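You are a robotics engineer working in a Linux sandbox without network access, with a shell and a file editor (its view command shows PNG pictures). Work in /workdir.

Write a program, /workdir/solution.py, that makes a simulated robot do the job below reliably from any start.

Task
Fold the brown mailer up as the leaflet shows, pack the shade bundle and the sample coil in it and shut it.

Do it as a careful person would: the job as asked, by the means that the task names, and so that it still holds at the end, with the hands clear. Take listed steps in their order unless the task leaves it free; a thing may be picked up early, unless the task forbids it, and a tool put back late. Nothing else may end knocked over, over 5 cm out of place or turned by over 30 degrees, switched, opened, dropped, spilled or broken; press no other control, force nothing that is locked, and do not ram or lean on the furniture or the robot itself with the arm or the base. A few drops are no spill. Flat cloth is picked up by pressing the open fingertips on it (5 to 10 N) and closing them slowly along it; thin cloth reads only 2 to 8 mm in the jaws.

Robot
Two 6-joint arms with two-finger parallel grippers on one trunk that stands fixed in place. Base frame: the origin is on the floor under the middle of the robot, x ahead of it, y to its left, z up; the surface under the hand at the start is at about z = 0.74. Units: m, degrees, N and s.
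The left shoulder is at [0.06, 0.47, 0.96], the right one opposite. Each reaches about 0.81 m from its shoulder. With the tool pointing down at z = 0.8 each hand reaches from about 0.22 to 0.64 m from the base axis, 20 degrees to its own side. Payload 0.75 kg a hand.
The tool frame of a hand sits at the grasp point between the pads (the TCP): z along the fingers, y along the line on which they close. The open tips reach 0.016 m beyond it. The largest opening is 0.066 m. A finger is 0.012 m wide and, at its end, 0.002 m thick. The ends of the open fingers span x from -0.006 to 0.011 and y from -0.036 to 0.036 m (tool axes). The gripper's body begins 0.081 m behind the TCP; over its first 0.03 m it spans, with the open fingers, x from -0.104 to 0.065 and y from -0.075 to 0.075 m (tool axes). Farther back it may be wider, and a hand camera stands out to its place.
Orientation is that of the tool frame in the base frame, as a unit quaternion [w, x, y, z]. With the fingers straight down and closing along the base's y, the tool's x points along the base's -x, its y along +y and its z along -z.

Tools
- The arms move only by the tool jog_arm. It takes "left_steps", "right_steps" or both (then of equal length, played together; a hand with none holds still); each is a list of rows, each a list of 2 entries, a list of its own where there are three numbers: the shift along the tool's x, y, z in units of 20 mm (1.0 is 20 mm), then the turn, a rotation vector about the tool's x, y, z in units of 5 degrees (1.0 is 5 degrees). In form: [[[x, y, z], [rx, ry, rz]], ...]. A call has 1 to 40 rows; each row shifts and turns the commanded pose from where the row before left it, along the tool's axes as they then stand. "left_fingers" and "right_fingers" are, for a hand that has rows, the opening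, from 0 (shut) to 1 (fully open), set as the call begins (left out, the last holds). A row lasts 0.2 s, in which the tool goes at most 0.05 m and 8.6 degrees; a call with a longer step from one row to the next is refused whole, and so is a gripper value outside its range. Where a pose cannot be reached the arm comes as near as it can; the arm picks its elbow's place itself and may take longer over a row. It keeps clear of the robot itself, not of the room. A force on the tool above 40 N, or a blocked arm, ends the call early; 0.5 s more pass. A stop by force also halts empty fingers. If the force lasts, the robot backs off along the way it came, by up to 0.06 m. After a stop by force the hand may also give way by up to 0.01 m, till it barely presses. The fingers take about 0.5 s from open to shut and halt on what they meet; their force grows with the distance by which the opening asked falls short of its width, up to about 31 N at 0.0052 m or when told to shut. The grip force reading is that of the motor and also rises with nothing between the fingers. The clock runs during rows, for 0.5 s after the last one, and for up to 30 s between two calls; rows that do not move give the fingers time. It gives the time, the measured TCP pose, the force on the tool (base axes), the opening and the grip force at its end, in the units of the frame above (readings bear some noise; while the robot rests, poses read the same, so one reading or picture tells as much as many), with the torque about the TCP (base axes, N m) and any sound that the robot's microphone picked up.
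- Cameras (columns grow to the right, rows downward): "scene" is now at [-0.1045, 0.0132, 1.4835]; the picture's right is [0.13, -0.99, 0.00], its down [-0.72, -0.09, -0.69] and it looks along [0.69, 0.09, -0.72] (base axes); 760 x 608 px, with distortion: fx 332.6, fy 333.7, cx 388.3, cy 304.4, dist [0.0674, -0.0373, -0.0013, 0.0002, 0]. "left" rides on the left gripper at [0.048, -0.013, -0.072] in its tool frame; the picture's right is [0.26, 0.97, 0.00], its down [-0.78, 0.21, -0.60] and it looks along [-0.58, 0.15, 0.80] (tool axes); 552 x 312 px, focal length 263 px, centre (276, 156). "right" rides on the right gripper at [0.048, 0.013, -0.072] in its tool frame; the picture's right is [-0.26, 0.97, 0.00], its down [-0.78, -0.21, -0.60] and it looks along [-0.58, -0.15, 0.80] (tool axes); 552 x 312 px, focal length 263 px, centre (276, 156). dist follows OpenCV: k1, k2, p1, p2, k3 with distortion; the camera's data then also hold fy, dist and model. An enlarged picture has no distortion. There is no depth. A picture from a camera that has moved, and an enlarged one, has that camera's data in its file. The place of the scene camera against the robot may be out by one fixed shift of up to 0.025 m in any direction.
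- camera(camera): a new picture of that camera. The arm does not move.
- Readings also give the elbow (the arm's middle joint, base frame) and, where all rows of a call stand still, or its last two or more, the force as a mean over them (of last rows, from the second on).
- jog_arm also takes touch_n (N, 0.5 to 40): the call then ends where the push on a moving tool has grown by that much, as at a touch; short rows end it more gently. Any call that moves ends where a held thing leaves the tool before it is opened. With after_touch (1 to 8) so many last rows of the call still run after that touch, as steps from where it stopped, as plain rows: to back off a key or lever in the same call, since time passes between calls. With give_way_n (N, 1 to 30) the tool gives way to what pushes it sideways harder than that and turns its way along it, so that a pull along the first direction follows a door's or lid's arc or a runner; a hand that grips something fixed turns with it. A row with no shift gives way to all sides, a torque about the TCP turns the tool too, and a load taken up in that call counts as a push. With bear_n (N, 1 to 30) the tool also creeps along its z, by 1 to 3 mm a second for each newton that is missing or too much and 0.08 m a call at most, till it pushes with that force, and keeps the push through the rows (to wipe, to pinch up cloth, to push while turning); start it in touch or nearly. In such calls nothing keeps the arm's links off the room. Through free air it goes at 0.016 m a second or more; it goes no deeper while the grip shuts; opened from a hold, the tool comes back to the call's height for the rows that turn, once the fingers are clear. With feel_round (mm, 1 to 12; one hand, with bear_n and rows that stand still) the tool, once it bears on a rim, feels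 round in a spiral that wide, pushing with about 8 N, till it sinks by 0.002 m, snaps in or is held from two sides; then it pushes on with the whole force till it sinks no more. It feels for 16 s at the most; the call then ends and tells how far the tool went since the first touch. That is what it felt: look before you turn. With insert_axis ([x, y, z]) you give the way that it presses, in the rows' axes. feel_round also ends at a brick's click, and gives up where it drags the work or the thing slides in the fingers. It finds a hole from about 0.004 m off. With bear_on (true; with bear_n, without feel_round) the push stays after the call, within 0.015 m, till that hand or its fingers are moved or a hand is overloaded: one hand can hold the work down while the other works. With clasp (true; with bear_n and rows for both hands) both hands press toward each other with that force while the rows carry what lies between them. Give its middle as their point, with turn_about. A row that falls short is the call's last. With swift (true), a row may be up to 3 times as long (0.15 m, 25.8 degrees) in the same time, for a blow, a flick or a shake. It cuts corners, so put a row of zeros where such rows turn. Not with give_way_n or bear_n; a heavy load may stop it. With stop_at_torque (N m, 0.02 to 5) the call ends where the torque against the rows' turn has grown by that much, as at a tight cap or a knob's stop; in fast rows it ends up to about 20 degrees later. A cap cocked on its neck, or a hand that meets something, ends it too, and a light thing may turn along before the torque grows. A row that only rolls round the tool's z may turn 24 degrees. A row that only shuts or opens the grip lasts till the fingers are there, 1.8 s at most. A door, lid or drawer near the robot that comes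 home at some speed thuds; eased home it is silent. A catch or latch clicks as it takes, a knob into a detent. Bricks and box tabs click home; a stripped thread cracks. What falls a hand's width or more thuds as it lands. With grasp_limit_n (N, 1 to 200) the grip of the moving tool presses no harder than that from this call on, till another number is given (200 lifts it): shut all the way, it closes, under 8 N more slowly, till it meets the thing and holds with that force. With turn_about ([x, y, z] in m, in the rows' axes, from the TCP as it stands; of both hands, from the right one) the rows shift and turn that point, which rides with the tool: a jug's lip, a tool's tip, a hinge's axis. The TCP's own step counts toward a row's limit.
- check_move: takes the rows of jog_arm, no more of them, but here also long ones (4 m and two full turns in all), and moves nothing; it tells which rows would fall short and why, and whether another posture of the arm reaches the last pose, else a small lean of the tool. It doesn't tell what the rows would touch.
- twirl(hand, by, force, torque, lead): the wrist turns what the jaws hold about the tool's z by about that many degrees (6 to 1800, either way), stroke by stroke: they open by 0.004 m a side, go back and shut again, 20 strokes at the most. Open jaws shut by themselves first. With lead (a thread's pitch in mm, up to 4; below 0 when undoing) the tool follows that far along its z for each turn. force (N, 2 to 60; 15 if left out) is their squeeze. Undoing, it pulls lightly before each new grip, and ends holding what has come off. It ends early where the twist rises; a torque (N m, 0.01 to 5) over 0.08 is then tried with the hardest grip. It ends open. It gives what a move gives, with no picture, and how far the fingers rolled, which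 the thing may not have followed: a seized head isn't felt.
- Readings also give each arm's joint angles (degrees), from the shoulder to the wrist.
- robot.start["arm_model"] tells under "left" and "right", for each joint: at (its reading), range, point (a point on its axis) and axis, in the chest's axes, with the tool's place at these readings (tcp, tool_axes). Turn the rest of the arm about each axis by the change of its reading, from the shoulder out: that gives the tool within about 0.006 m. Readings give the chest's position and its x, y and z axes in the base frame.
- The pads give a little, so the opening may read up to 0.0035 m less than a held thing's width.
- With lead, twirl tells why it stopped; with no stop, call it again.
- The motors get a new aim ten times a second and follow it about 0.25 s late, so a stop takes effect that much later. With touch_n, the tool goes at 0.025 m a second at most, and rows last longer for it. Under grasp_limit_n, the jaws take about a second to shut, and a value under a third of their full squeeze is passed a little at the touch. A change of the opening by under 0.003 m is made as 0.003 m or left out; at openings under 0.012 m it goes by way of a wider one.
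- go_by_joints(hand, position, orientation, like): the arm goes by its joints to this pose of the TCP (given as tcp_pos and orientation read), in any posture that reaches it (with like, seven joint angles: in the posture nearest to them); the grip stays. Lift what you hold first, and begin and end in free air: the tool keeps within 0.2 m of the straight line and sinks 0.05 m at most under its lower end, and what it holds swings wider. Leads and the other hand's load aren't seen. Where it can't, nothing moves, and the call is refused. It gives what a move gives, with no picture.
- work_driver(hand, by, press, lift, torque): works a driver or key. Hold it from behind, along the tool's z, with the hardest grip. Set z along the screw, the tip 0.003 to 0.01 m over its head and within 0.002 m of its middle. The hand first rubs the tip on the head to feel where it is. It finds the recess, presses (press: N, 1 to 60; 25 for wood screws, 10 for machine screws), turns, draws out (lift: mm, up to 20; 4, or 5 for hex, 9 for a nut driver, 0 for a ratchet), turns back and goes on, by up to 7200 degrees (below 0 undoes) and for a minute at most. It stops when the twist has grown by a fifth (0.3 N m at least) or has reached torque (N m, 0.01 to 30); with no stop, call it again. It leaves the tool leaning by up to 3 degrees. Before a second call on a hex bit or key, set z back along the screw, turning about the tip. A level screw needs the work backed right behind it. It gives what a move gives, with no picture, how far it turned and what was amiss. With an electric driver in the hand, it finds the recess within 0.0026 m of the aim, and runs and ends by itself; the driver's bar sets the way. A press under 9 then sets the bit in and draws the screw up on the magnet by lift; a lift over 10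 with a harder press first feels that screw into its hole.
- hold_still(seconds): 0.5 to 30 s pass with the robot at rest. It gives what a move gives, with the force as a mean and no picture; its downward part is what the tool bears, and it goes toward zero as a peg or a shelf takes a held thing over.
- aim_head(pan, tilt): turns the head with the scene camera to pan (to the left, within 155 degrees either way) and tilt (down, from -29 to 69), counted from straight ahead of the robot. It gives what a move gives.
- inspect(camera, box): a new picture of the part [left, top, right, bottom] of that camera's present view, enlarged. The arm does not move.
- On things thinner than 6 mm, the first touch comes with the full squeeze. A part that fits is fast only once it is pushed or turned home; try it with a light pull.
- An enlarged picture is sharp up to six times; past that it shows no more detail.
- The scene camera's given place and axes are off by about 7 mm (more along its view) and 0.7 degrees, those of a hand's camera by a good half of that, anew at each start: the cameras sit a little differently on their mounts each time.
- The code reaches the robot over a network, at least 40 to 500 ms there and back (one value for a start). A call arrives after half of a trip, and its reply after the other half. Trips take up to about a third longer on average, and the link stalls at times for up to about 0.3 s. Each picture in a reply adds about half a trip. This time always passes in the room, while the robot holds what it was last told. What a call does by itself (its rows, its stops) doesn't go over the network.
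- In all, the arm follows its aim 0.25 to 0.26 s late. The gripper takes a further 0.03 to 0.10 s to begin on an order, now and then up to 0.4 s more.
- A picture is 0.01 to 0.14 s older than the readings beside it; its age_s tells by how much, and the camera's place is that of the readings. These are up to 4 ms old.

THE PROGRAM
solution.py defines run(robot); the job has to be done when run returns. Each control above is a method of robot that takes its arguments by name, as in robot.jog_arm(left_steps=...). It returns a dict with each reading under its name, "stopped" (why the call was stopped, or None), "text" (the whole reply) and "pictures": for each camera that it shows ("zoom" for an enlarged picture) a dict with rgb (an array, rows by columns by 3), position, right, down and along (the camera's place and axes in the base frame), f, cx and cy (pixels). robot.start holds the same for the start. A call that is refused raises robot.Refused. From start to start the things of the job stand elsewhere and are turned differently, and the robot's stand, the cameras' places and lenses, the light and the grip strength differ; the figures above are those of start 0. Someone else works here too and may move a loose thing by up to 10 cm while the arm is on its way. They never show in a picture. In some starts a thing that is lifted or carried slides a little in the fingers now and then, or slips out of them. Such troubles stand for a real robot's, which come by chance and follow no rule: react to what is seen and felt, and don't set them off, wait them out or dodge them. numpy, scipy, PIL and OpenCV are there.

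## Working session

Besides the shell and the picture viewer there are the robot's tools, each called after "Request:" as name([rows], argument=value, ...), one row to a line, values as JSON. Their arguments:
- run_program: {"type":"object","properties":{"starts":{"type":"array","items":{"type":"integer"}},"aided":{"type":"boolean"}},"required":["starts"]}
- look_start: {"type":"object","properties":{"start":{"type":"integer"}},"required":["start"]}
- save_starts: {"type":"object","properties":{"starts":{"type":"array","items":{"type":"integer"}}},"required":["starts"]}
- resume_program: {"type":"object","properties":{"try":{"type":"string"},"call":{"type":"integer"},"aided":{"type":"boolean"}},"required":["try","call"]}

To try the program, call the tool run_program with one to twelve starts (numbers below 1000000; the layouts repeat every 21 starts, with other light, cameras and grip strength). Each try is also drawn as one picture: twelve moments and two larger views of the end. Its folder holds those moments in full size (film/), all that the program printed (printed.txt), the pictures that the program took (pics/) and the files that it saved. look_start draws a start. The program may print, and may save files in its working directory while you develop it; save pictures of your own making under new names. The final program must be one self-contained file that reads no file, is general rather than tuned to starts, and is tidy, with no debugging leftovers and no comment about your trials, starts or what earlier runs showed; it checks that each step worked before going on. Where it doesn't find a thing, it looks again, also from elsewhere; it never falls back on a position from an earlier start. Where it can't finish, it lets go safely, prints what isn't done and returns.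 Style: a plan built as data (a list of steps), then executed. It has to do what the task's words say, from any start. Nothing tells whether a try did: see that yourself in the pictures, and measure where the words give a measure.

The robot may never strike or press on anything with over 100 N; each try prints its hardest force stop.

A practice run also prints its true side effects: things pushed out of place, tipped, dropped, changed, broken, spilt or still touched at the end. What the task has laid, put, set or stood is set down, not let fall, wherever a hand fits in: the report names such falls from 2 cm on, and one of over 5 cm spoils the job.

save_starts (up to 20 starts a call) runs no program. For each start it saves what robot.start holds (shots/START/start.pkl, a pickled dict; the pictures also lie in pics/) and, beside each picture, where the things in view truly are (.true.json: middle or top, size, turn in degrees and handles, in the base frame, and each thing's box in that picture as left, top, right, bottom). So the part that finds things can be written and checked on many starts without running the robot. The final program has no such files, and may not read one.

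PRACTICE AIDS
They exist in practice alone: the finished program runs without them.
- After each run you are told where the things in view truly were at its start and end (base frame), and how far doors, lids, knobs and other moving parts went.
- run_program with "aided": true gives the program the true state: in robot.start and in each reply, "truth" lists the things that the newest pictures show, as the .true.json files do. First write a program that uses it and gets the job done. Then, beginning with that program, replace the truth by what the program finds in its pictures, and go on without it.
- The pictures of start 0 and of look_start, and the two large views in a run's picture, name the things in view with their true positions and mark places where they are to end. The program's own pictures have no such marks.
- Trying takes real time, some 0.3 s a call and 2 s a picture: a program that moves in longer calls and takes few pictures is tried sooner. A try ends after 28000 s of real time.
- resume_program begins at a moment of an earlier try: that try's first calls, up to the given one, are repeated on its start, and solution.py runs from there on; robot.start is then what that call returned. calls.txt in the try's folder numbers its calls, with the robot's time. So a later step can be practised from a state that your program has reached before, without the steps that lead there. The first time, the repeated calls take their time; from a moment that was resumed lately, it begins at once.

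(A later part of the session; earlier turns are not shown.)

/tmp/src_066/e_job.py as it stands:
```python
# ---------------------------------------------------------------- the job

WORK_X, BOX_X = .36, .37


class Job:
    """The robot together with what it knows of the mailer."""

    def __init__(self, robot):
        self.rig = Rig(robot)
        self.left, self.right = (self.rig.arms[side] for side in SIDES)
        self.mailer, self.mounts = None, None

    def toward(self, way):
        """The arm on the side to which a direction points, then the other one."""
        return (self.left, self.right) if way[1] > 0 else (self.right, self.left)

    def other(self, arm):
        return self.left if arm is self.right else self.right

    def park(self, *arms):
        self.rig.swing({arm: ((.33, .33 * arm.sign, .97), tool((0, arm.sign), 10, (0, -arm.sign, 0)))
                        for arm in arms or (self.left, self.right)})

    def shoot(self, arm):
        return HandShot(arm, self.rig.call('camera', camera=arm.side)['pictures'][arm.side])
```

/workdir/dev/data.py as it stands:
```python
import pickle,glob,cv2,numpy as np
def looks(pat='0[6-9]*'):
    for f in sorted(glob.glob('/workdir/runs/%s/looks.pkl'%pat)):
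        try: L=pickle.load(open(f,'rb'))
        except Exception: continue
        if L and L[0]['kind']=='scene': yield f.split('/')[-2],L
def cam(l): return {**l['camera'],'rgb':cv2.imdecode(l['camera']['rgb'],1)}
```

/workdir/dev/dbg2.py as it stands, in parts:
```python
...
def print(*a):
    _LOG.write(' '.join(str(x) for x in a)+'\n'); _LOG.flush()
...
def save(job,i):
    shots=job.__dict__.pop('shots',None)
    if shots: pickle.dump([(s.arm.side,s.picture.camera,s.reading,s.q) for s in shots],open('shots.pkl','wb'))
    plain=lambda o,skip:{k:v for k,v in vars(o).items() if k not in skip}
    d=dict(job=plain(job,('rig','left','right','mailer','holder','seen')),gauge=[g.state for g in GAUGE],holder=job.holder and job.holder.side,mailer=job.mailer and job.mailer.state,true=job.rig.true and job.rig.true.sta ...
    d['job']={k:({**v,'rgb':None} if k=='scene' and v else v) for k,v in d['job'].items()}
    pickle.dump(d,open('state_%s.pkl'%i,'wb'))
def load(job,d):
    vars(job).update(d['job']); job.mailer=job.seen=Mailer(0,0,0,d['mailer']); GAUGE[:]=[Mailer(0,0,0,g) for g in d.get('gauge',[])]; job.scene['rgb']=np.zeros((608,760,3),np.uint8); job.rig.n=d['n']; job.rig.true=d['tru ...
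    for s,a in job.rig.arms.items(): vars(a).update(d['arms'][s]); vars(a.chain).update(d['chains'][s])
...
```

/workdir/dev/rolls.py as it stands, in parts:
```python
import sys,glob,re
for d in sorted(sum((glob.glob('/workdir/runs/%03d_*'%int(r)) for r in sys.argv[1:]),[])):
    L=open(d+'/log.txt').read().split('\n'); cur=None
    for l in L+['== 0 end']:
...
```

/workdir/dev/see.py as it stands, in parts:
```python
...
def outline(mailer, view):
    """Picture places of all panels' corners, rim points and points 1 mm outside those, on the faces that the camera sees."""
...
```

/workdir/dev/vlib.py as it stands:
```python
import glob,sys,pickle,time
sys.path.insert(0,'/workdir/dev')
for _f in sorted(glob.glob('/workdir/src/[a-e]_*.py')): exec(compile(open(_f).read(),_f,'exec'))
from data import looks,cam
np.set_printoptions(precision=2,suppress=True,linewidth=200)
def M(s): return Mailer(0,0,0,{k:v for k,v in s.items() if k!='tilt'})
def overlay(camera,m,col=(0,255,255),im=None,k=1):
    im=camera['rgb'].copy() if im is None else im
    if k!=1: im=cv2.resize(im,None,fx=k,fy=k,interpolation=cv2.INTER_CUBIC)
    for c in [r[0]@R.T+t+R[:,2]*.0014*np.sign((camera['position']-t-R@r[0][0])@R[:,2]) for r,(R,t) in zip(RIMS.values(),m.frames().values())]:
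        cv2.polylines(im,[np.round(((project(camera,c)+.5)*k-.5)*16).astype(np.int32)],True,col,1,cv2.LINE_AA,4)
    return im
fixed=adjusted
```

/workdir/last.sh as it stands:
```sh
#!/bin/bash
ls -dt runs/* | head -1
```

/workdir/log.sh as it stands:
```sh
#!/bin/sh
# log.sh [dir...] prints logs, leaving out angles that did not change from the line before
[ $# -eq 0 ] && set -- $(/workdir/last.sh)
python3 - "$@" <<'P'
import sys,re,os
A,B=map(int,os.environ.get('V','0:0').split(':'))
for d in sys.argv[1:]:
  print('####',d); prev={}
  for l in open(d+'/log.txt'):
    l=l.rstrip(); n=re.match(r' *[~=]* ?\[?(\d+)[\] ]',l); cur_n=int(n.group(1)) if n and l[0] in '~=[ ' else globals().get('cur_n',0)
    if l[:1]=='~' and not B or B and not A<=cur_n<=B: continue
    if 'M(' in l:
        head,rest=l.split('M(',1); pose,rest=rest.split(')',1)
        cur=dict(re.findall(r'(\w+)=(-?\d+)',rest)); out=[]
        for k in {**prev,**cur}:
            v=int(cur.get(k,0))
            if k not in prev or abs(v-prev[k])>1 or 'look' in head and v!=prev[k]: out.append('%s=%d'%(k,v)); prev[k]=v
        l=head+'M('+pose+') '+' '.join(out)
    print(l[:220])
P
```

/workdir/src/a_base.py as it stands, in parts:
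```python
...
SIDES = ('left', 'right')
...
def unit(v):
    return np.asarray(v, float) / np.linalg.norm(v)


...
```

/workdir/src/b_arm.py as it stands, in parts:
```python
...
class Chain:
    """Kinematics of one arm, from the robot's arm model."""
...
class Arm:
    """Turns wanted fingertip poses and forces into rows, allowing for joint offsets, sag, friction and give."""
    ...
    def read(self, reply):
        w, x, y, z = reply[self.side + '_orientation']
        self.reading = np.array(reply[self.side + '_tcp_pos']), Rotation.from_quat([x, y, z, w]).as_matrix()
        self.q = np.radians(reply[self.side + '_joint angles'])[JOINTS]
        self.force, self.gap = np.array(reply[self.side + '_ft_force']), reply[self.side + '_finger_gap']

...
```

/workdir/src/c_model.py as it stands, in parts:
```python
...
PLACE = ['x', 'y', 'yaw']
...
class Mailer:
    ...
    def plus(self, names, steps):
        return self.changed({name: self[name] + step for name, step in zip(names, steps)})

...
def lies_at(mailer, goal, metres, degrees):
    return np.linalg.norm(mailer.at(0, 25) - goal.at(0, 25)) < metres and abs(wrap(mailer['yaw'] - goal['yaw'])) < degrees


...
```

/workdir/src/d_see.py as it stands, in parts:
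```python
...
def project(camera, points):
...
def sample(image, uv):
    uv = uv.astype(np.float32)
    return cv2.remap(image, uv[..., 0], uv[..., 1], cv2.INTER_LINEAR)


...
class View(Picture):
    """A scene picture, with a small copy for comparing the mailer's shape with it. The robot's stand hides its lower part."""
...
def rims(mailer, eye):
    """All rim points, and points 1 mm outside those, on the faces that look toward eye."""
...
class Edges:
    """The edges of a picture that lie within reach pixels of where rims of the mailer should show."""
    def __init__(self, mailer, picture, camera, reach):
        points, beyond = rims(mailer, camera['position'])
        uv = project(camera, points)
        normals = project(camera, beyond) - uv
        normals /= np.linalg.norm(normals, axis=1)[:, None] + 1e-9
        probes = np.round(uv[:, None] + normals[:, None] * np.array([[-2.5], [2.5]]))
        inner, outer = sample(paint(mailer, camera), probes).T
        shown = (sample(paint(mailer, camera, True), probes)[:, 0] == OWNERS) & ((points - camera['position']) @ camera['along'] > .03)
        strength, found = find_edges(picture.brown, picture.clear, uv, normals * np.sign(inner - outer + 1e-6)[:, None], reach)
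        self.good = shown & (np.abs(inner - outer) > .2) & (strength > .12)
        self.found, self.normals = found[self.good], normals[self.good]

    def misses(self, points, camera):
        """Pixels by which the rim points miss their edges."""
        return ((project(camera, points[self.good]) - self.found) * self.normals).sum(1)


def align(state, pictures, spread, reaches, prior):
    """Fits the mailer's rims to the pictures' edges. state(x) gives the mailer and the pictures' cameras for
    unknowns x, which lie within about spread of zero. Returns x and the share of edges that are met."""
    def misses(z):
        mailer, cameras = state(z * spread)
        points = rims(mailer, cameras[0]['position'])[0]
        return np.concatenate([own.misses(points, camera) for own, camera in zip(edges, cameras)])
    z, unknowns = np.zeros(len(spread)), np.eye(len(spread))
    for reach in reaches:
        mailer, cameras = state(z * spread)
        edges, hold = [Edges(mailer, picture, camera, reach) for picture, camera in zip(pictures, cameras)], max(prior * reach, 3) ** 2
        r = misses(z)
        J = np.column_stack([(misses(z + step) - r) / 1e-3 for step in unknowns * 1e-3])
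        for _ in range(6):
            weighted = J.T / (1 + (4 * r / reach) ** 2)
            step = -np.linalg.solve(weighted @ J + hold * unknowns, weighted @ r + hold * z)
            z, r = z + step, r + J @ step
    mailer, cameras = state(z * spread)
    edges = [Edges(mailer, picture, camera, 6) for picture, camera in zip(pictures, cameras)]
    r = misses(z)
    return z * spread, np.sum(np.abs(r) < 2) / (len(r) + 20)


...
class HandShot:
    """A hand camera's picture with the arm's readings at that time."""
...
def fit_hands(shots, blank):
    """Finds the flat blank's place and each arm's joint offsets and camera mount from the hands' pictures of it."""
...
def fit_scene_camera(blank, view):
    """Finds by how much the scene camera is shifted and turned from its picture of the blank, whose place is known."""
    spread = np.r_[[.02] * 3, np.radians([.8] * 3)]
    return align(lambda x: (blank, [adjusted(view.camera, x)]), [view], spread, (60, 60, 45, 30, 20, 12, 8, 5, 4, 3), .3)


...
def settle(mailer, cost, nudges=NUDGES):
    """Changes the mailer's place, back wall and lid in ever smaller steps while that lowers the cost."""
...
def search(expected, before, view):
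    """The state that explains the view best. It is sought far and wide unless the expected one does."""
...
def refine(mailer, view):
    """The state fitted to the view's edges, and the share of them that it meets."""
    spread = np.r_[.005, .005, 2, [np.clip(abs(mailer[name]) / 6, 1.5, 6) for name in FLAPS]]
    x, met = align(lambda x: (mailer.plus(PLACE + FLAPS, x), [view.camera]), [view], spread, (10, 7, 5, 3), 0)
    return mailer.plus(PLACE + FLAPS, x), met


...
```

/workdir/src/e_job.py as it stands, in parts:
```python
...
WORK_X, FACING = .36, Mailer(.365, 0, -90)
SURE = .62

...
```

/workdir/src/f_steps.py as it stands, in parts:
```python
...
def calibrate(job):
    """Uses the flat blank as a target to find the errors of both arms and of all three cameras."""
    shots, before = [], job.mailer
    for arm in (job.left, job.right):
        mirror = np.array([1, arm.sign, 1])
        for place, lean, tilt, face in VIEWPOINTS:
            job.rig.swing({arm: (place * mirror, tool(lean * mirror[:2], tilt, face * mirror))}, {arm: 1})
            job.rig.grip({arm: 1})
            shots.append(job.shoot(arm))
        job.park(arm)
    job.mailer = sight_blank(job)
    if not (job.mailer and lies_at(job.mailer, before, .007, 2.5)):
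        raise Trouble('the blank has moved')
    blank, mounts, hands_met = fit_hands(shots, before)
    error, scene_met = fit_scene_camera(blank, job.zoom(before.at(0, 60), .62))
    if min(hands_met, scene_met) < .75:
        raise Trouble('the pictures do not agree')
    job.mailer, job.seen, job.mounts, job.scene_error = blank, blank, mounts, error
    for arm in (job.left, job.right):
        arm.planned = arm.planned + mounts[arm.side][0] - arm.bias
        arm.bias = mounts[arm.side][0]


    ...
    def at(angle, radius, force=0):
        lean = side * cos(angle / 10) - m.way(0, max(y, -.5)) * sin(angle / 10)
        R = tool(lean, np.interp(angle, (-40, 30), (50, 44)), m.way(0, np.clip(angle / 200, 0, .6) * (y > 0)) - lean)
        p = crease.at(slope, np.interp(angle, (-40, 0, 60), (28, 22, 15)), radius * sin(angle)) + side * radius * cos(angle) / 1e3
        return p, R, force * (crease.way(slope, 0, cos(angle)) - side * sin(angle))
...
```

```bash
cd /workdir; V=90:106 ./log.sh runs/091_start37 | cut -c1-170; f=$(ls shots/*/pics/*scene*.true.json | head -1); python3 -c "
import json,sys
d=json.load(open('$f'))
d=d if isinstance(d,list) else d.get('things',d)
for t in d:
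    if t['name'] in('brown mailer inside','shade bundle','sample coil','brown mailer','brown mailer lid'): print(t)
"; ls runs/091_start30/film; python3 - <<'E'
from PIL import Image
im=Image.open('/workdir/runs/091_start30/film.png'); print(im.size)
im.crop((240,750,420,860)).resize((900,550),Image.LANCZOS).save('/tmp/a.png')
E
```

```text
#### runs/091_start37
~[90] l [ -3 170 65] e[-3 0 1] F[-2 4 1] r [ -3 -69 65] e[-2 0 1] F[-4 -3 2] M(374,-46,7.9) 
~[91] l [ 3 170 84] e[-3 -1 0] F[ 0 0 -3] r [-11 -68 85] e[-1 0 1] F[-1 0 -3] M(366,-47,3.8) 
~[92] l [-12 376 230] e[ 1 -3 0] F[ 4 -3 1] r [ -53 -280 231] e[1 1 1] F[4 1 0] M(366,-47,3.5) 
[93] look 0.93 e(0.1 0.3 0.3)  M(366,-47,3.5) 
== 93 fold up the front wall
~[94] l [-28 24 102] e[-4 -1 -1] F[-3 4 1] M(366,-47,3.8) 
~[95] l [-30 23 7] e[-4 -4 4] F[ 2 -2 15] M(367,-48,3.9) 
~[96] l [-30 23 7] e[-4 -4 4] F[ 1 0 15] r [ -28 -120 41] e[-2 -1 1] F[-4 -5 2] M(367,-48,3.9) 
~[97] l [-29 23 7] e[-4 -3 4] F[ 0 5 18] r [ -28 -109 0] e[-2 -2 0] F[ -3 -17 -2] M(367,-48,4.2) 
  [98] stopped in row 6 (left hand): the force on the tool passed its limit at 40 N (the readings are from after the stop); the commanded pose is now the measured one
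~[98] l [-28 19 8] e[-2 -2 5] F[0 0 1] r [ -31 -111 2] e[ -3 -1 -17] F[ 3 5 -2] M(367,-42,4.5) 
Could not fold up the front wall: a move was stopped: stopped in row 6 (left hand): the force on the tool passed its limit at 40 N (the readings are from after the stop);
~[99] l [-26 17 9] e[ 1 -1 2] F[ 1 -1 -3] M(367,-42,4.5) 
~[100] l [-25 49 137] e[ 1 -3 9] F[ 1 -1 -3] M(367,-42,4.5) 
~[102] r [ -28 -112 8] e[ 2 -1 6] F[ 0 0 -3] M(367,-42,4.5) 
~[103] r [ -28 -117 152] e[ 2 -3 12] F[ 0 -1 -3] M(367,-42,4.5) 
~[105] l [ -9 373 230] e[-1 -1 0] F[ 5 -2 1] r [ -58 -284 230] e[2 1 0] F[4 0 1] M(367,-42,4.5) 
[106] look 0.93 e(-0.7 0.4 0.1)  M(367,-42,4.5) 
== 106 fold up the front wall
{'name': 'brown mailer', 'centre': [0.385, -0.103, 0.741], 'size': [0.186, 0.103, 0.003], 'yaw': -122.0, 'tilt': 0, 'foot_top_z': [0.74, 0.743], 'box': [414, 353, 499, 421]}
{'name': 'shade bundle', 'centre': [0.428, -0.404, 0.748], 'size': [0.11, 0.041, 0.017], 'yaw': -104.0, 'tilt': 0, 'foot_top_z': [0.74, 0.757], 'box': [551, 367, 603, 397]}
{'name': 'brown mailer inside', 'top': [0.388, -0.105, 0.743], 'size': [0.142, 0.076], 'yaw': -122.0}
{'name': 'sample coil', 'centre': [0.318, 0.335, 0.749], 'size': [0.054, 0.054, 0.018], 'yaw': 111.0, 'tilt': 0, 'foot_top_z': [0.74, 0.758], 'box': [270, 376, 294, 398]}
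00_0s.png
01_34s.png
02_72s.png
03_111s.png
04_159s.png
05_233s.png
06_346s.png
07_493s.png
08_686s.png
09_803s.png
10_944s.png
11_1053s.png
(1280, 1000)
```

View /tmp/a.png

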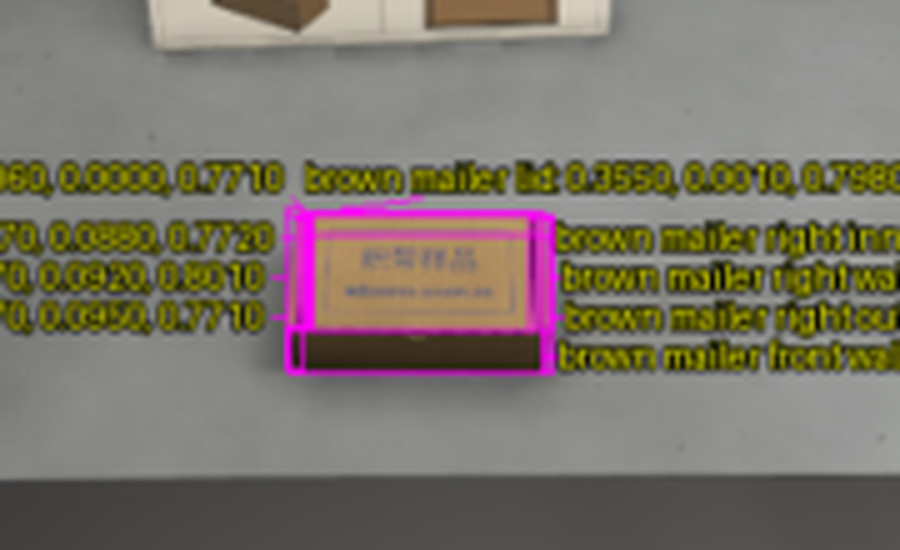

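```bash
cd /workdir; cat > dev/stats.py <<'E'
"""stats.py RUN... : margins over whole runs"""
import sys,glob,re,collections,numpy as np
np.set_printoptions(precision=2,suppress=True,linewidth=200)
Q=collections.defaultdict(list); cal=[]; F=collections.defaultdict(list); E=collections.defaultdict(list)
for d in sorted(sum((glob.glob('/workdir/runs/%03d_*'%int(r)) for r in sys.argv[1:]),[])):
    step=''; prev=None
    for l in open(d+'/log.txt'):
        if l.startswith('== '): step=re.sub(r'== \d+ ','',l.strip())
        if m:=re.search(r'cal (\S+)',l): cal.append(float(m.group(1)))
        if m:=re.search(r'look (\d\.\d+)',l): Q[step].append(float(m.group(1)))
        if m:=re.search(r'look \S+ e\((\S+) (\S+) (\S+)\)',l): E[step].append([float(x) for x in m.groups()])
        for f in re.findall(r'F\[([^\]]*)\]',l): F[step].append((np.linalg.norm([float(x) for x in f.split()]).round(),d[-2:]))
        if m:=re.search(r'M\((\S+),(\S+),([^ )]+)( t\d+)?',l):
            p=np.array([float(x) for x in m.groups()[:3]])
            if prev is not None and np.linalg.norm(p[:2]-prev[:2])>14 and not re.search('crosswise|face the|calibrate|lift the back',step): print('jump',d[14:],step,l[:7],prev,p)
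            prev=p
print('cal',np.sort(cal)[:6])
for s in Q: print(s[:32].ljust(32),'met',np.sort(Q[s])[:3],'err',np.abs(E[s]).max(0) if E[s] else '','F',[(int(a),b) for a,b in sorted(F[s])[-2:]])
E
python3 dev/stats.py 88 89 91
```

```text
cal [0.88 0.88 0.89 0.89 0.9  0.9 ]
calibrate the arms               met [0.91 0.91 0.92] err [0.1 0.2 0.2] F [(10, '26'), (10, '32')]
move the bundle out of the way   met [0.91 0.91 0.91] err [0.1 0.3 0.2] F [(10, '22'), (11, '22')]
move the coil out of the way     met [0.91 0.91 0.91] err [0.1 0.3 0.2] F [(9, '42'), (11, '30')]
lay the blank crosswise          met [0.87 0.89 0.91] err [1.7 1.8 0.7] F [(8, '39'), (9, '32')]
fold up the front wall           met [0.75 0.76 0.79] err [1.7 1.9 0.6] F [(25, '42'), (26, '25')]
lift the back wall               met [0.74 0.75 0.76] err [2.3 2.7 0.7] F [(20, '40'), (21, '25')]
fold up the back wall            met [0.67 0.73 0.74] err [1.9 1.9 0.6] F [(24, '37'), (25, '21')]
turn the mailer to face the robo met [0.74 0.75 0.76] err [1.5 1.3 0.6] F [(10, '31'), (11, '36')]
fold in the left front ear       met [0.77 0.77 0.77] err [1.7 1.6 0.8] F [(12, '28'), (12, '32')]
fold in the left back ear        met [0.79 0.81 0.81] err [1.  1.2 0.8] F [(11, '22'), (12, '20')]
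fold in the right front ear      met [0.75 0.77 0.77] err [1.8 1.4 0.8] F [(12, '37'), (12, '37')]
fold in the right back ear       met [0.8  0.8  0.81] err [1.8 1.3 0.7] F [(12, '20'), (12, '26')]
set the back wall upright        met [0.81 0.81 0.82] err [1.6 1.8 0.6] F [(13, '40'), (15, '37')]
roll the right side wall over    met [0.8  0.8  0.81] err [1.3 1.9 0.8] F [(16, '38'), (17, '20')]
lock the right side wall         met [0.8  0.81 0.82] err [1.5 2.1 0.8] F [(20, '29'), (20, '42')]
roll the left side wall over     met [0.72 0.72 0.74] err [1.7 2.4 0.9] F [(38, '28'), (38, '28')]
lock the left side wall          met [0.76 0.77 0.77] err [1.6 3.2 1. ] F [(20, '20'), (21, '38')]
pack the bundle                  met [0.76 0.77 0.77] err [1.4 2.3 0.8] F [(13, '26'), (14, '26')]
pack the coil                    met [0.77 0.77 0.78] err [1.8 1.9 0.6] F [(10, '27'), (10, '29')]
fold the tuck flap               met [0.78 0.8  0.8 ] err [1.5 2.7 0.8] F [(12, '39'), (12, '42')]
fold the right wing              met [0.78 0.79 0.8 ] err [1.3 2.1 1. ] F [(12, '39'), (12, '39')]
crease the right wing            met [0.67 0.7  0.72] err [1.6 2.2 0.8] F [(12, '25'), (12, '39')]
fold the left wing               met [0.67 0.67 0.68] err [1.5 2.3 1.2] F [(12, '21'), (12, '34')]
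crease the left wing             met [0.62 0.68 0.71] err [1.8 1.8 1.2] F [(11, '38'), (11, '39')]
shut the lid                     met [0.66 0.66 0.69] err [1.6 2.5 0.6] F [(20, '26'), (20, '34')]
let go of the mailer             met [0.76 0.79] err [0.2 0.8 0.3] F [(4, '28'), (5, '28')]
```

```bash
cd /workdir; grep -h "look 0.6" runs/089*/log.txt runs/091*/log.txt /dev/null | cut -c1-100; grep -l "look 0.6" runs/089*/log.txt runs/091*/log.txt; cat > dev/ov.py <<'E'
"""ov.py out.png run_start:call ... : overlays of saved looks (found state), green = edges met, red = missed"""
exec(open('/workdir/dev/vlib.py').read())
ims=[]
for a in sys.argv[2:]:
    d,n=a.split(':'); l=[l for l in pickle.load(open(glob.glob('/workdir/runs/%s/looks.pkl'%d)[0],'rb')) if l['kind']=='look' and l['n']==int(n)][0]
    c=cam(l); v=View(c); m=M(l['found']); e=Edges(m,v,c,6); P=rims(m,c['position'])[0]; r=e.misses(P,c); k=2
    im=cv2.resize(c['rgb'],None,fx=k,fy=k,interpolation=cv2.INTER_CUBIC)
    for p,x in zip(project(c,P[e.good]),r): cv2.circle(im,tuple(np.round((p+.5)*k-.5).astype(int)),2,(0,255,0) if abs(x)<2 else (255,0,0),-1)
    u=project(c,P)*k; x0,y0=np.maximum(u.min(0).astype(int)-60,0); x1,y1=u.max(0).astype(int)+60; im=im[y0:y1,x0:x1]; ims.append(cv2.resize(im,(int(im.shape[1]*640/im.shape[0]),640))); print(a,len(r),l['met'],c['rgb'].shape)
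cv2.imwrite(sys.argv[1],np.hstack(ims)[...,::-1])
E
```

```text
[389] look 0.69 e(0.7 0.6 -0.5)  M(360,4,-88.3) F=89 B=90 Lid=-46 T=61 Lfe=89 Lbe=89 Lo=90 Lt=88 Li=
[396] look 0.69 e(-0.1 0.1 -0.4)  M(364,-3,-89.5) F=90 B=90 Lid=-45 T=61 Lfe=89 Lbe=89 Lo=90 Lt=88 L
[404] look 0.67 e(0.4 0.7 -0.8)  M(362,-3,-89.5) F=90 B=89 Lid=-47 T=61 Lfe=89 Lbe=89 Lo=90 Lt=88 Li
[416] look 0.66 e(0.1 0.4 -0.6) Lid~-50 Lw~90 M(362,-5,-88.6) F=90 B=90 Lid=-45 T=61 Lfe=89 Lbe=89 L
[390] look 0.69 e(0.0 1.5 0.3)  M(352,-0,-88.6) F=90 B=90 Lid=-44 T=61 Lfe=89 Lbe=89 Lo=90 Lt=89 Li=
[131] look 0.67 e(1.4 0.4 0.4)  M(359,-47,1.7) F=69 B=92 Lid=-39 T=1 Lfe=-12 Lbe=-44 Rfe=-10 Rbe=-44
[358] look 0.68 e(1.5 0.6 -0.1)  M(361,3,-89.1) F=89 B=90 Lid=-44 T=60 Lfe=89 Lbe=89 Lo=90 Lt=88 Li=
[380] look 0.68 e(1.4 1.5 -0.3)  M(358,2,-89.4) F=89 B=90 Lid=-45 T=60 Lfe=89 Lbe=89 Lo=90 Lt=88 Li=
[384] look 0.69 e(0.9 1.6 0.3)  M(358,1,-89.7) F=89 B=90 Lid=-44 T=60 Lfe=89 Lbe=89 Lo=90 Lt=88 Li=9
runs/089_start22/log.txt
runs/089_start27/log.txt
runs/091_start36/log.txt
runs/091_start42/log.txt
```

```bash
cd /workdir; grep -n "look 0.6" runs/089_start22/log.txt runs/091_start36/log.txt | cut -c1-70; grep "poor look" runs/089*/log.txt runs/091*/log.txt | cut -c1-200; OMP_NUM_THREADS=1 python3 dev/ov.py /tmp/a.png 089_start22:416 091_start36:131
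```

```text
runs/089_start22/log.txt:379:[389] look 0.69 e(0.7 0.6 -0.5)  M(360,4,
runs/089_start22/log.txt:386:[396] look 0.69 e(-0.1 0.1 -0.4)  M(364,-
runs/089_start22/log.txt:394:[404] look 0.67 e(0.4 0.7 -0.8)  M(362,-3
runs/089_start22/log.txt:407:[416] look 0.66 e(0.1 0.4 -0.6) Lid~-50 L
runs/091_start36/log.txt:109:[131] look 0.67 e(1.4 0.4 0.4)  M(359,-47
089_start22:416 375 0.6550868486352357 (607, 760, 3)
091_start36:131 207 0.6743119266055045 (607, 760, 3)
```

View /tmp/a.png

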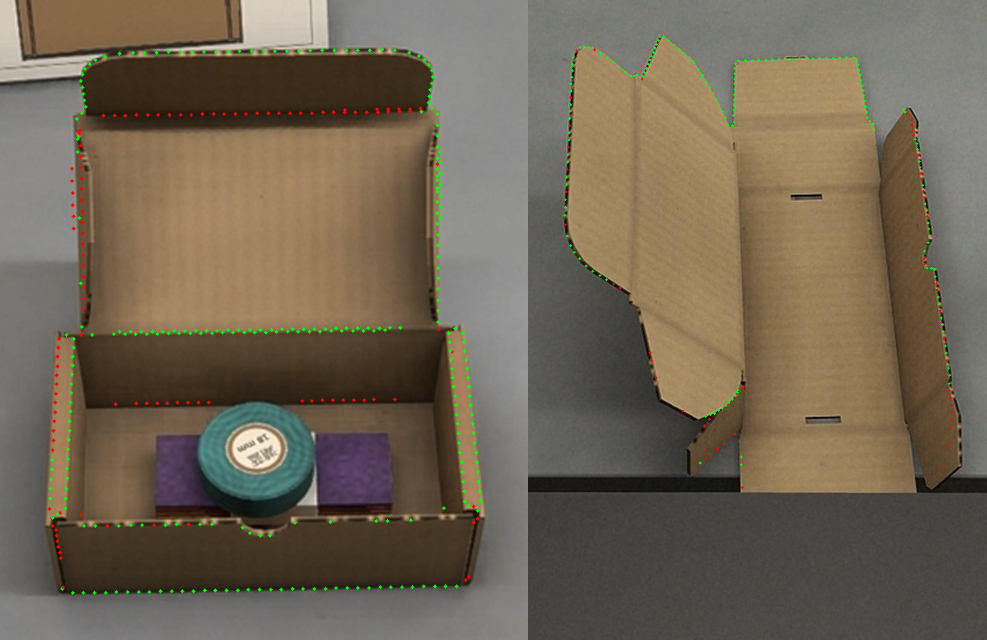

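```bash
cd /workdir; cat > /tmp/t.py <<'E'
exec(open('/workdir/dev/vlib.py').read())
rng=np.random.default_rng(0); G=[];B=[]
for f in sorted(glob.glob('/workdir/runs/%s/looks.pkl'%sys.argv[1])):
    L=[l for l in pickle.load(open(f,'rb')) if l['kind']=='look']
    for l in L[3::3]:
        v=View(cam(l)); t=M(l['found']); G.append(l['met'])
        for name,ch in (('shift',(*(.02*unit(rng.normal(size=2))),0)),('yaw15',(0,0,15)),('yaw180',(0,0,180)),('yaw90',(0,0,90))):
            m=t.plus(PLACE,ch)
            if name in('yaw180','yaw90'): m=settle(m,v.misfit)
            b,q=refine(m,v)
            if not lies_at(b,t,.005,3): B.append((round(q,2),name,l['step']))
print(np.sort(G)[:5]); print(len(B),sorted(B)[-12:])
E
OMP_NUM_THREADS=1 python3 /tmp/t.py '091_start3[0-3]' & OMP_NUM_THREADS=1 python3 /tmp/t.py '091_start3[4-7]'; wait
```

```text
[0.73 0.76 0.76 0.76 0.76]
160 [(np.float64(0.73), 'yaw180', 'fold in the left front ear'), (np.float64(0.74), 'shift', 'pack the coil'), (np.float64(0.75), 'yaw180', 'move the coil out of the way'), (np.float64(0.78), 'yaw90', 'shut the lid'), (np.float64(0.82), 'shift', 'pack the bundle'), (np.float64(0.82), 'yaw180', 'lay the blank crosswise'), (np.float64(0.83), 'yaw180', 'lay the blank crosswise'), (np.float64(0.84), 'yaw180', 'lay the blank crosswise'), (np.float64(0.84), 'yaw180', 'shut the lid'), (np.float64(0.88), 'yaw180', 'move the coil out of the way'), (np.float64(0.89), 'yaw180', 'move the coil out of the way'), (np.float64(0.9), 'yaw180', 'lay the blank crosswise')]
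[0.72 0.73 0.74 0.74 0.75]
161 [(np.float64(0.7), 'shift', 'shut the lid'), (np.float64(0.7), 'yaw180', 'crease the left wing'), (np.float64(0.7), 'yaw180', 'fold in the left front ear'), (np.float64(0.71), 'shift', 'shut the lid'), (np.float64(0.83), 'yaw180', 'shut the lid'), (np.float64(0.84), 'yaw180', 'lay the blank crosswise'), (np.float64(0.88), 'yaw180', 'lay the blank crosswise'), (np.float64(0.88), 'yaw180', 'lay the blank crosswise'), (np.float64(0.88), 'yaw180', 'move the coil out of the way'), (np.float64(0.89), 'yaw180', 'move the coil out of the way'), (np.float64(0.9), 'yaw180', 'move the coil out of the way'), (np.float64(0.91), 'yaw180', 'move the coil out of the way')]
```

```bash
cd /workdir; python3 - <<'E'
def sub(f,a,b):
    s=open(f).read(); assert s.count(a)==1,(f,a,s.count(a)); open(f,'w').write(s.replace(a,b))
sub('src/d_see.py','''        self.found, self.normals = found[self.good], normals[self.good]
''','''        self.outline = shown & (np.minimum(inner, outer) == 0) & (inner != outer) & (sample(picture.clear, probes).min(1) > 0)
        self.found, self.normals = found[self.good], normals[self.good]
''')
sub('src/d_see.py','''    r = misses(z)
    return z * spread, np.sum(np.abs(r) < 2) / (len(r) + 20)''','''    met = np.abs(misses(z))[np.concatenate([own.outline[own.good] for own in edges])] < 2.5
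    return z * spread, met.sum() / (sum(own.outline.sum() for own in edges) + 10)''')
sub('src/d_see.py',"Returns x and the share of edges that are met.","Returns x and the share of the outline that is met.")
E
sed -i 's/G.append(l\[.met.\])/G.append((round(float(refine(t,v)[1]),2),l["step"]))/; s/print(np.sort(G)\[:5\])/print(sorted(G)[:8],np.median([g[0] for g in G]))/; s/round(q,2)/round(float(q),2)/' /tmp/t.py
OMP_NUM_THREADS=1 python3 /tmp/t.py '091_start3[0-3]' & OMP_NUM_THREADS=1 python3 /tmp/t.py '091_start3[4-7]'; wait
```

```text
[(0.67, 'lock the left side wall'), (0.76, 'fold the left wing'), (0.77, 'fold up the front wall'), (0.78, 'shut the lid'), (0.78, 'shut the lid'), (0.81, 'fold the right wing'), (0.81, 'fold up the back wall'), (0.82, 'lift the back wall')] 0.875
160 [(0.66, 'shift', 'lock the left side wall'), (0.66, 'yaw180', 'fold in the right back ear'), (0.66, 'yaw180', 'set the back wall upright'), (0.69, 'shift', 'pack the bundle'), (0.7, 'yaw180', 'move the coil out of the way'), (0.77, 'yaw180', 'lay the blank crosswise'), (0.78, 'yaw180', 'lay the blank crosswise'), (0.78, 'yaw180', 'lay the blank crosswise'), (0.79, 'yaw180', 'shut the lid'), (0.8, 'yaw180', 'lay the blank crosswise'), (0.8, 'yaw180', 'move the coil out of the way'), (0.82, 'yaw180', 'move the coil out of the way')]
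[(0.65, 'roll the left side wall over'), (0.73, 'pack the bundle'), (0.76, 'lock the left side wall'), (0.77, 'lock the right side wall'), (0.78, 'roll the right side wall over'), (0.78, 'shut the lid'), (0.79, 'lock the left side wall'), (0.8, 'crease the left wing')] 0.86
161 [(0.61, 'yaw180', 'fold in the right back ear'), (0.61, 'yaw180', 'set the back wall upright'), (0.65, 'shift', 'pack the coil'), (0.66, 'yaw180', 'set the back wall upright'), (0.76, 'yaw180', 'lay the blank crosswise'), (0.76, 'yaw180', 'shut the lid'), (0.8, 'yaw180', 'lay the blank crosswise'), (0.8, 'yaw180', 'lay the blank crosswise'), (0.81, 'yaw180', 'move the coil out of the way'), (0.82, 'yaw180', 'move the coil out of the way'), (0.83, 'yaw180', 'move the coil out of the way'), (0.84, 'yaw180', 'move the coil out of the way')]
```

```bash
cd /workdir; cat > /tmp/t2.py <<'E'
exec(open('/workdir/dev/vlib.py').read())
G=[]
for f in sorted(glob.glob('/workdir/runs/%s/looks.pkl'%sys.argv[1])):
    for l in pickle.load(open(f,'rb')):
        if l['kind']=='look': G.append((round(float(refine(M(l['found']),View(cam(l)))[1]),2),f.split('/')[-2],l['n']))
print(sorted(G)[:6],np.percentile([g[0] for g in G],[1,5,50]))
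E
cat dev/vh.py; OMP_NUM_THREADS=1 python3 /tmp/t2.py '091_*' & OMP_NUM_THREADS=1 python3 /tmp/t2.py '08[89]_*'; wait
```

```text
__name__='x'; exec(open('/workdir/dev/vt.py').read())
def hand_shots(d):
    st=pickle.load(open(sorted(glob.glob(d+'/state_*.pkl'),key=lambda f:int(f.split('_')[-1][:-4]))[1],'rb')); arms={}
    for side in SIDES:
        a=Arm.__new__(Arm); vars(a).update(st['arms'][side]); a.chain=Chain.__new__(Chain); vars(a.chain).update(st['chains'][side]); arms[side]=a
    shots=[]
    for side,c,reading,q in pickle.load(open(d+'/shots.pkl','rb')):
        arms[side].reading,arms[side].q=reading,q; shots.append(HandShot(arms[side],c))
    return arms,shots
for name,L in looks(sys.argv[1]):
    l=L[1]; v=View(cam(l)); t=M(l['true'])
    m=anywhere(Mailer(.42,0,0),v.misfit); s=name+' scene '+err(m,t)
    arms,shots=hand_shots('/workdir/runs/'+name); t0=time.time()
    B=fit_hands(shots,m); s+=' | hands '+err(B[0],t)+' met %.2f %.1fs'%(B[2],time.time()-t0)+' cam %.2f'%fit_scene_camera(B[0],View(cam(L[2])))[1]
    D=[]
    for side,a in arms.items():
        for p,lean,tilt in (((.36,.1,.76),(0,1),42),((.31,.04,.78),(0,1),33),((.37,.09,.8),(0,1),3),((.36,.2,.75),(0,1),40)):
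            q=a.chain.posture(np.array(p)*[1,a.sign,1],tool(np.array(lean)*[1,a.sign],tilt,(0,-a.sign,0))); r=a.chain.forward(q)[:2]
            D.append(((a.corrected(r,q,B[1][side][0])[0]-B[0].at(0,0))@B[0].axes-(a.corrected(r,q,a.bias)[0]-t.at(0,0))@t.axes)@t.axes.T*1e3)
    print(s,'tipdiff',np.mean(D[:4],0).round(1),np.mean(D[4:],0).round(1),flush=True)
[(0.65, '089_start22', 319), (0.65, '089_start28', 318), (0.66, '089_start28', 336), (0.66, '089_start28', 357), (0.68, '089_start28', 300), (0.72, '089_start22', 353)] [0.68 0.76 0.87]
[(0.65, '091_start31', 289), (0.66, '091_start39', 291), (0.67, '091_start35', 283), (0.69, '091_start30', 282), (0.7, '091_start35', 278), (0.71, '091_start39', 315)] [0.71 0.77 0.87]
```

```bash
cd /workdir; cat > dev/vh.py <<'E'
"""vh.py 'pattern' : redo the calibrations offline"""
exec(open('/workdir/dev/vlib.py').read())
for d in sorted(glob.glob('/workdir/runs/'+sys.argv[1])):
    F=sorted(glob.glob(d+'/state_*.pkl'),key=lambda f:int(f.split('_')[-1][:-4])); st=pickle.load(open(F[0],'rb')); arms={}
    for side in SIDES:
        a=Arm.__new__(Arm); vars(a).update(st['arms'][side]); a.chain=Chain.__new__(Chain); vars(a.chain).update(st['chains'][side]); arms[side]=a
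    shots=[]
    for side,c,reading,q in pickle.load(open(d+'/shots.pkl','rb')):
        arms[side].reading,arms[side].q=reading,q; shots.append(HandShot(arms[side],c))
    m=M(st['mailer']); B=fit_hands(shots,m); l=pickle.load(open(d+'/looks.pkl','rb'))[0]
    bad=fit_hands(shots,m.plus(PLACE,(.03,.03,10)))
    print(d[-7:],'hands %.2f scene %.2f | from far %.2f off %.0f'%(B[2],fit_scene_camera(B[0],View(cam(l)))[1],bad[2],1e3*np.linalg.norm(bad[0].at(0,0)-B[0].at(0,0))),end='; ',flush=True)
E
OMP_NUM_THREADS=1 python3 dev/vh.py '091*' > /tmp/o1 & OMP_NUM_THREADS=1 python3 dev/vh.py '08[89]*' > /tmp/o2; wait; cat /tmp/o1 /tmp/o2
```

```text
start30 hands 0.96 scene 0.97 | from far 0.96 off 0; start31 hands 0.94 scene 0.97 | from far 0.94 off 0; start32 hands 0.96 scene 0.95 | from far 0.96 off 1; start33 hands 0.96 scene 0.97 | from far 0.96 off 1; start34 hands 0.97 scene 0.96 | from far 0.97 off 1; start35 hands 0.94 scene 0.97 | from far 0.93 off 1; start36 hands 0.97 scene 0.97 | from far 0.97 off 1; start37 hands 0.94 scene 0.95 | from far 0.94 off 1; start38 hands 0.97 scene 0.96 | from far 0.97 off 1; start39 hands 0.95 scene 0.97 | from far 0.96 off 0; start40 hands 0.97 scene 0.97 | from far 0.96 off 1; start42 hands 0.97 scene 0.97 | from far 0.97 off 1; start20 hands 0.95 scene 0.97 | from far 0.11 off 42; start21 hands 0.98 scene 0.97 | from far 0.98 off 1; start22 hands 0.95 scene 0.97 | from far 0.95 off 0; start23 hands 0.96 scene 0.96 | from far 0.63 off 20; start24 hands 0.97 scene 0.96 | from far 0.97 off 1; start25 hands 0.98 scene 0.97 | from far 0.98 off 1; start26 hands 0.98 scene 0.95 | from far 0.97 off 1; start27 hands 0.93 scene 0.97 | from far 0.92 off 1; start28 hands 0.96 scene 0.97 | from far 0.11 off 39; start29 hands 0.99 scene 0.96 | from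 far 0.99 off 1; 
```

```bash
cd /workdir; sed -i 's/^SURE = .62/SURE = .5/' src/e_job.py; sed -i 's/if min(hands_met, scene_met) < .75:/if min(hands_met, scene_met) < .8:/' src/f_steps.py; grep "^== " runs/091_start32/log.txt | sed -n 12,20p; for s in 32 35 40 36; do ./log.sh runs/091_start$s | sed -n '/left front ear/,/roll the right/p' | grep look | sed 's/.*) //' | tr '\n' '|'; echo; done
```

```text
== 156 turn the mailer to face the robot
== 165 fold in the left front ear
== 178 fold in the left back ear
== 184 fold in the right front ear
== 201 fold in the right back ear
== 207 set the back wall upright
== 212 roll the right side wall over
== 245 lock the right side wall
== 250 roll the left side wall over
F=89 B=85|Lfe=88|F=90 Lfe=70 B=80 Lbe=91|F=87|F=88 Rbe=-33|F=89 Rfe=88|Rfe=70 B=82 Rbe=88|F=90 Rfe=71 B=91 Lid=-40 Rw=1|
F=89 B=85|Lfe=91|Lfe=85 B=80 Lbe=89|F=86|F=88 Rbe=-31|Rfe=87|Rfe=70 B=79 Rbe=90|F=89 B=90 Rw=1|
F=88 B=86|F=89 Lfe=88|Lfe=71 B=80 Lbe=90|F=86 T=0|F=88 Rbe=-34|Rfe=90|F=89 Rfe=73 B=79 Rbe=90|B=91 Rw=1|
F=89|Lfe=92 B=87|B=81 Lbe=92|F=87|F=88 Rbe=-40|Rfe=87|F=89 Rfe=84 B=79 Rbe=90|Lfe=91 B=92 Rw=1|
```

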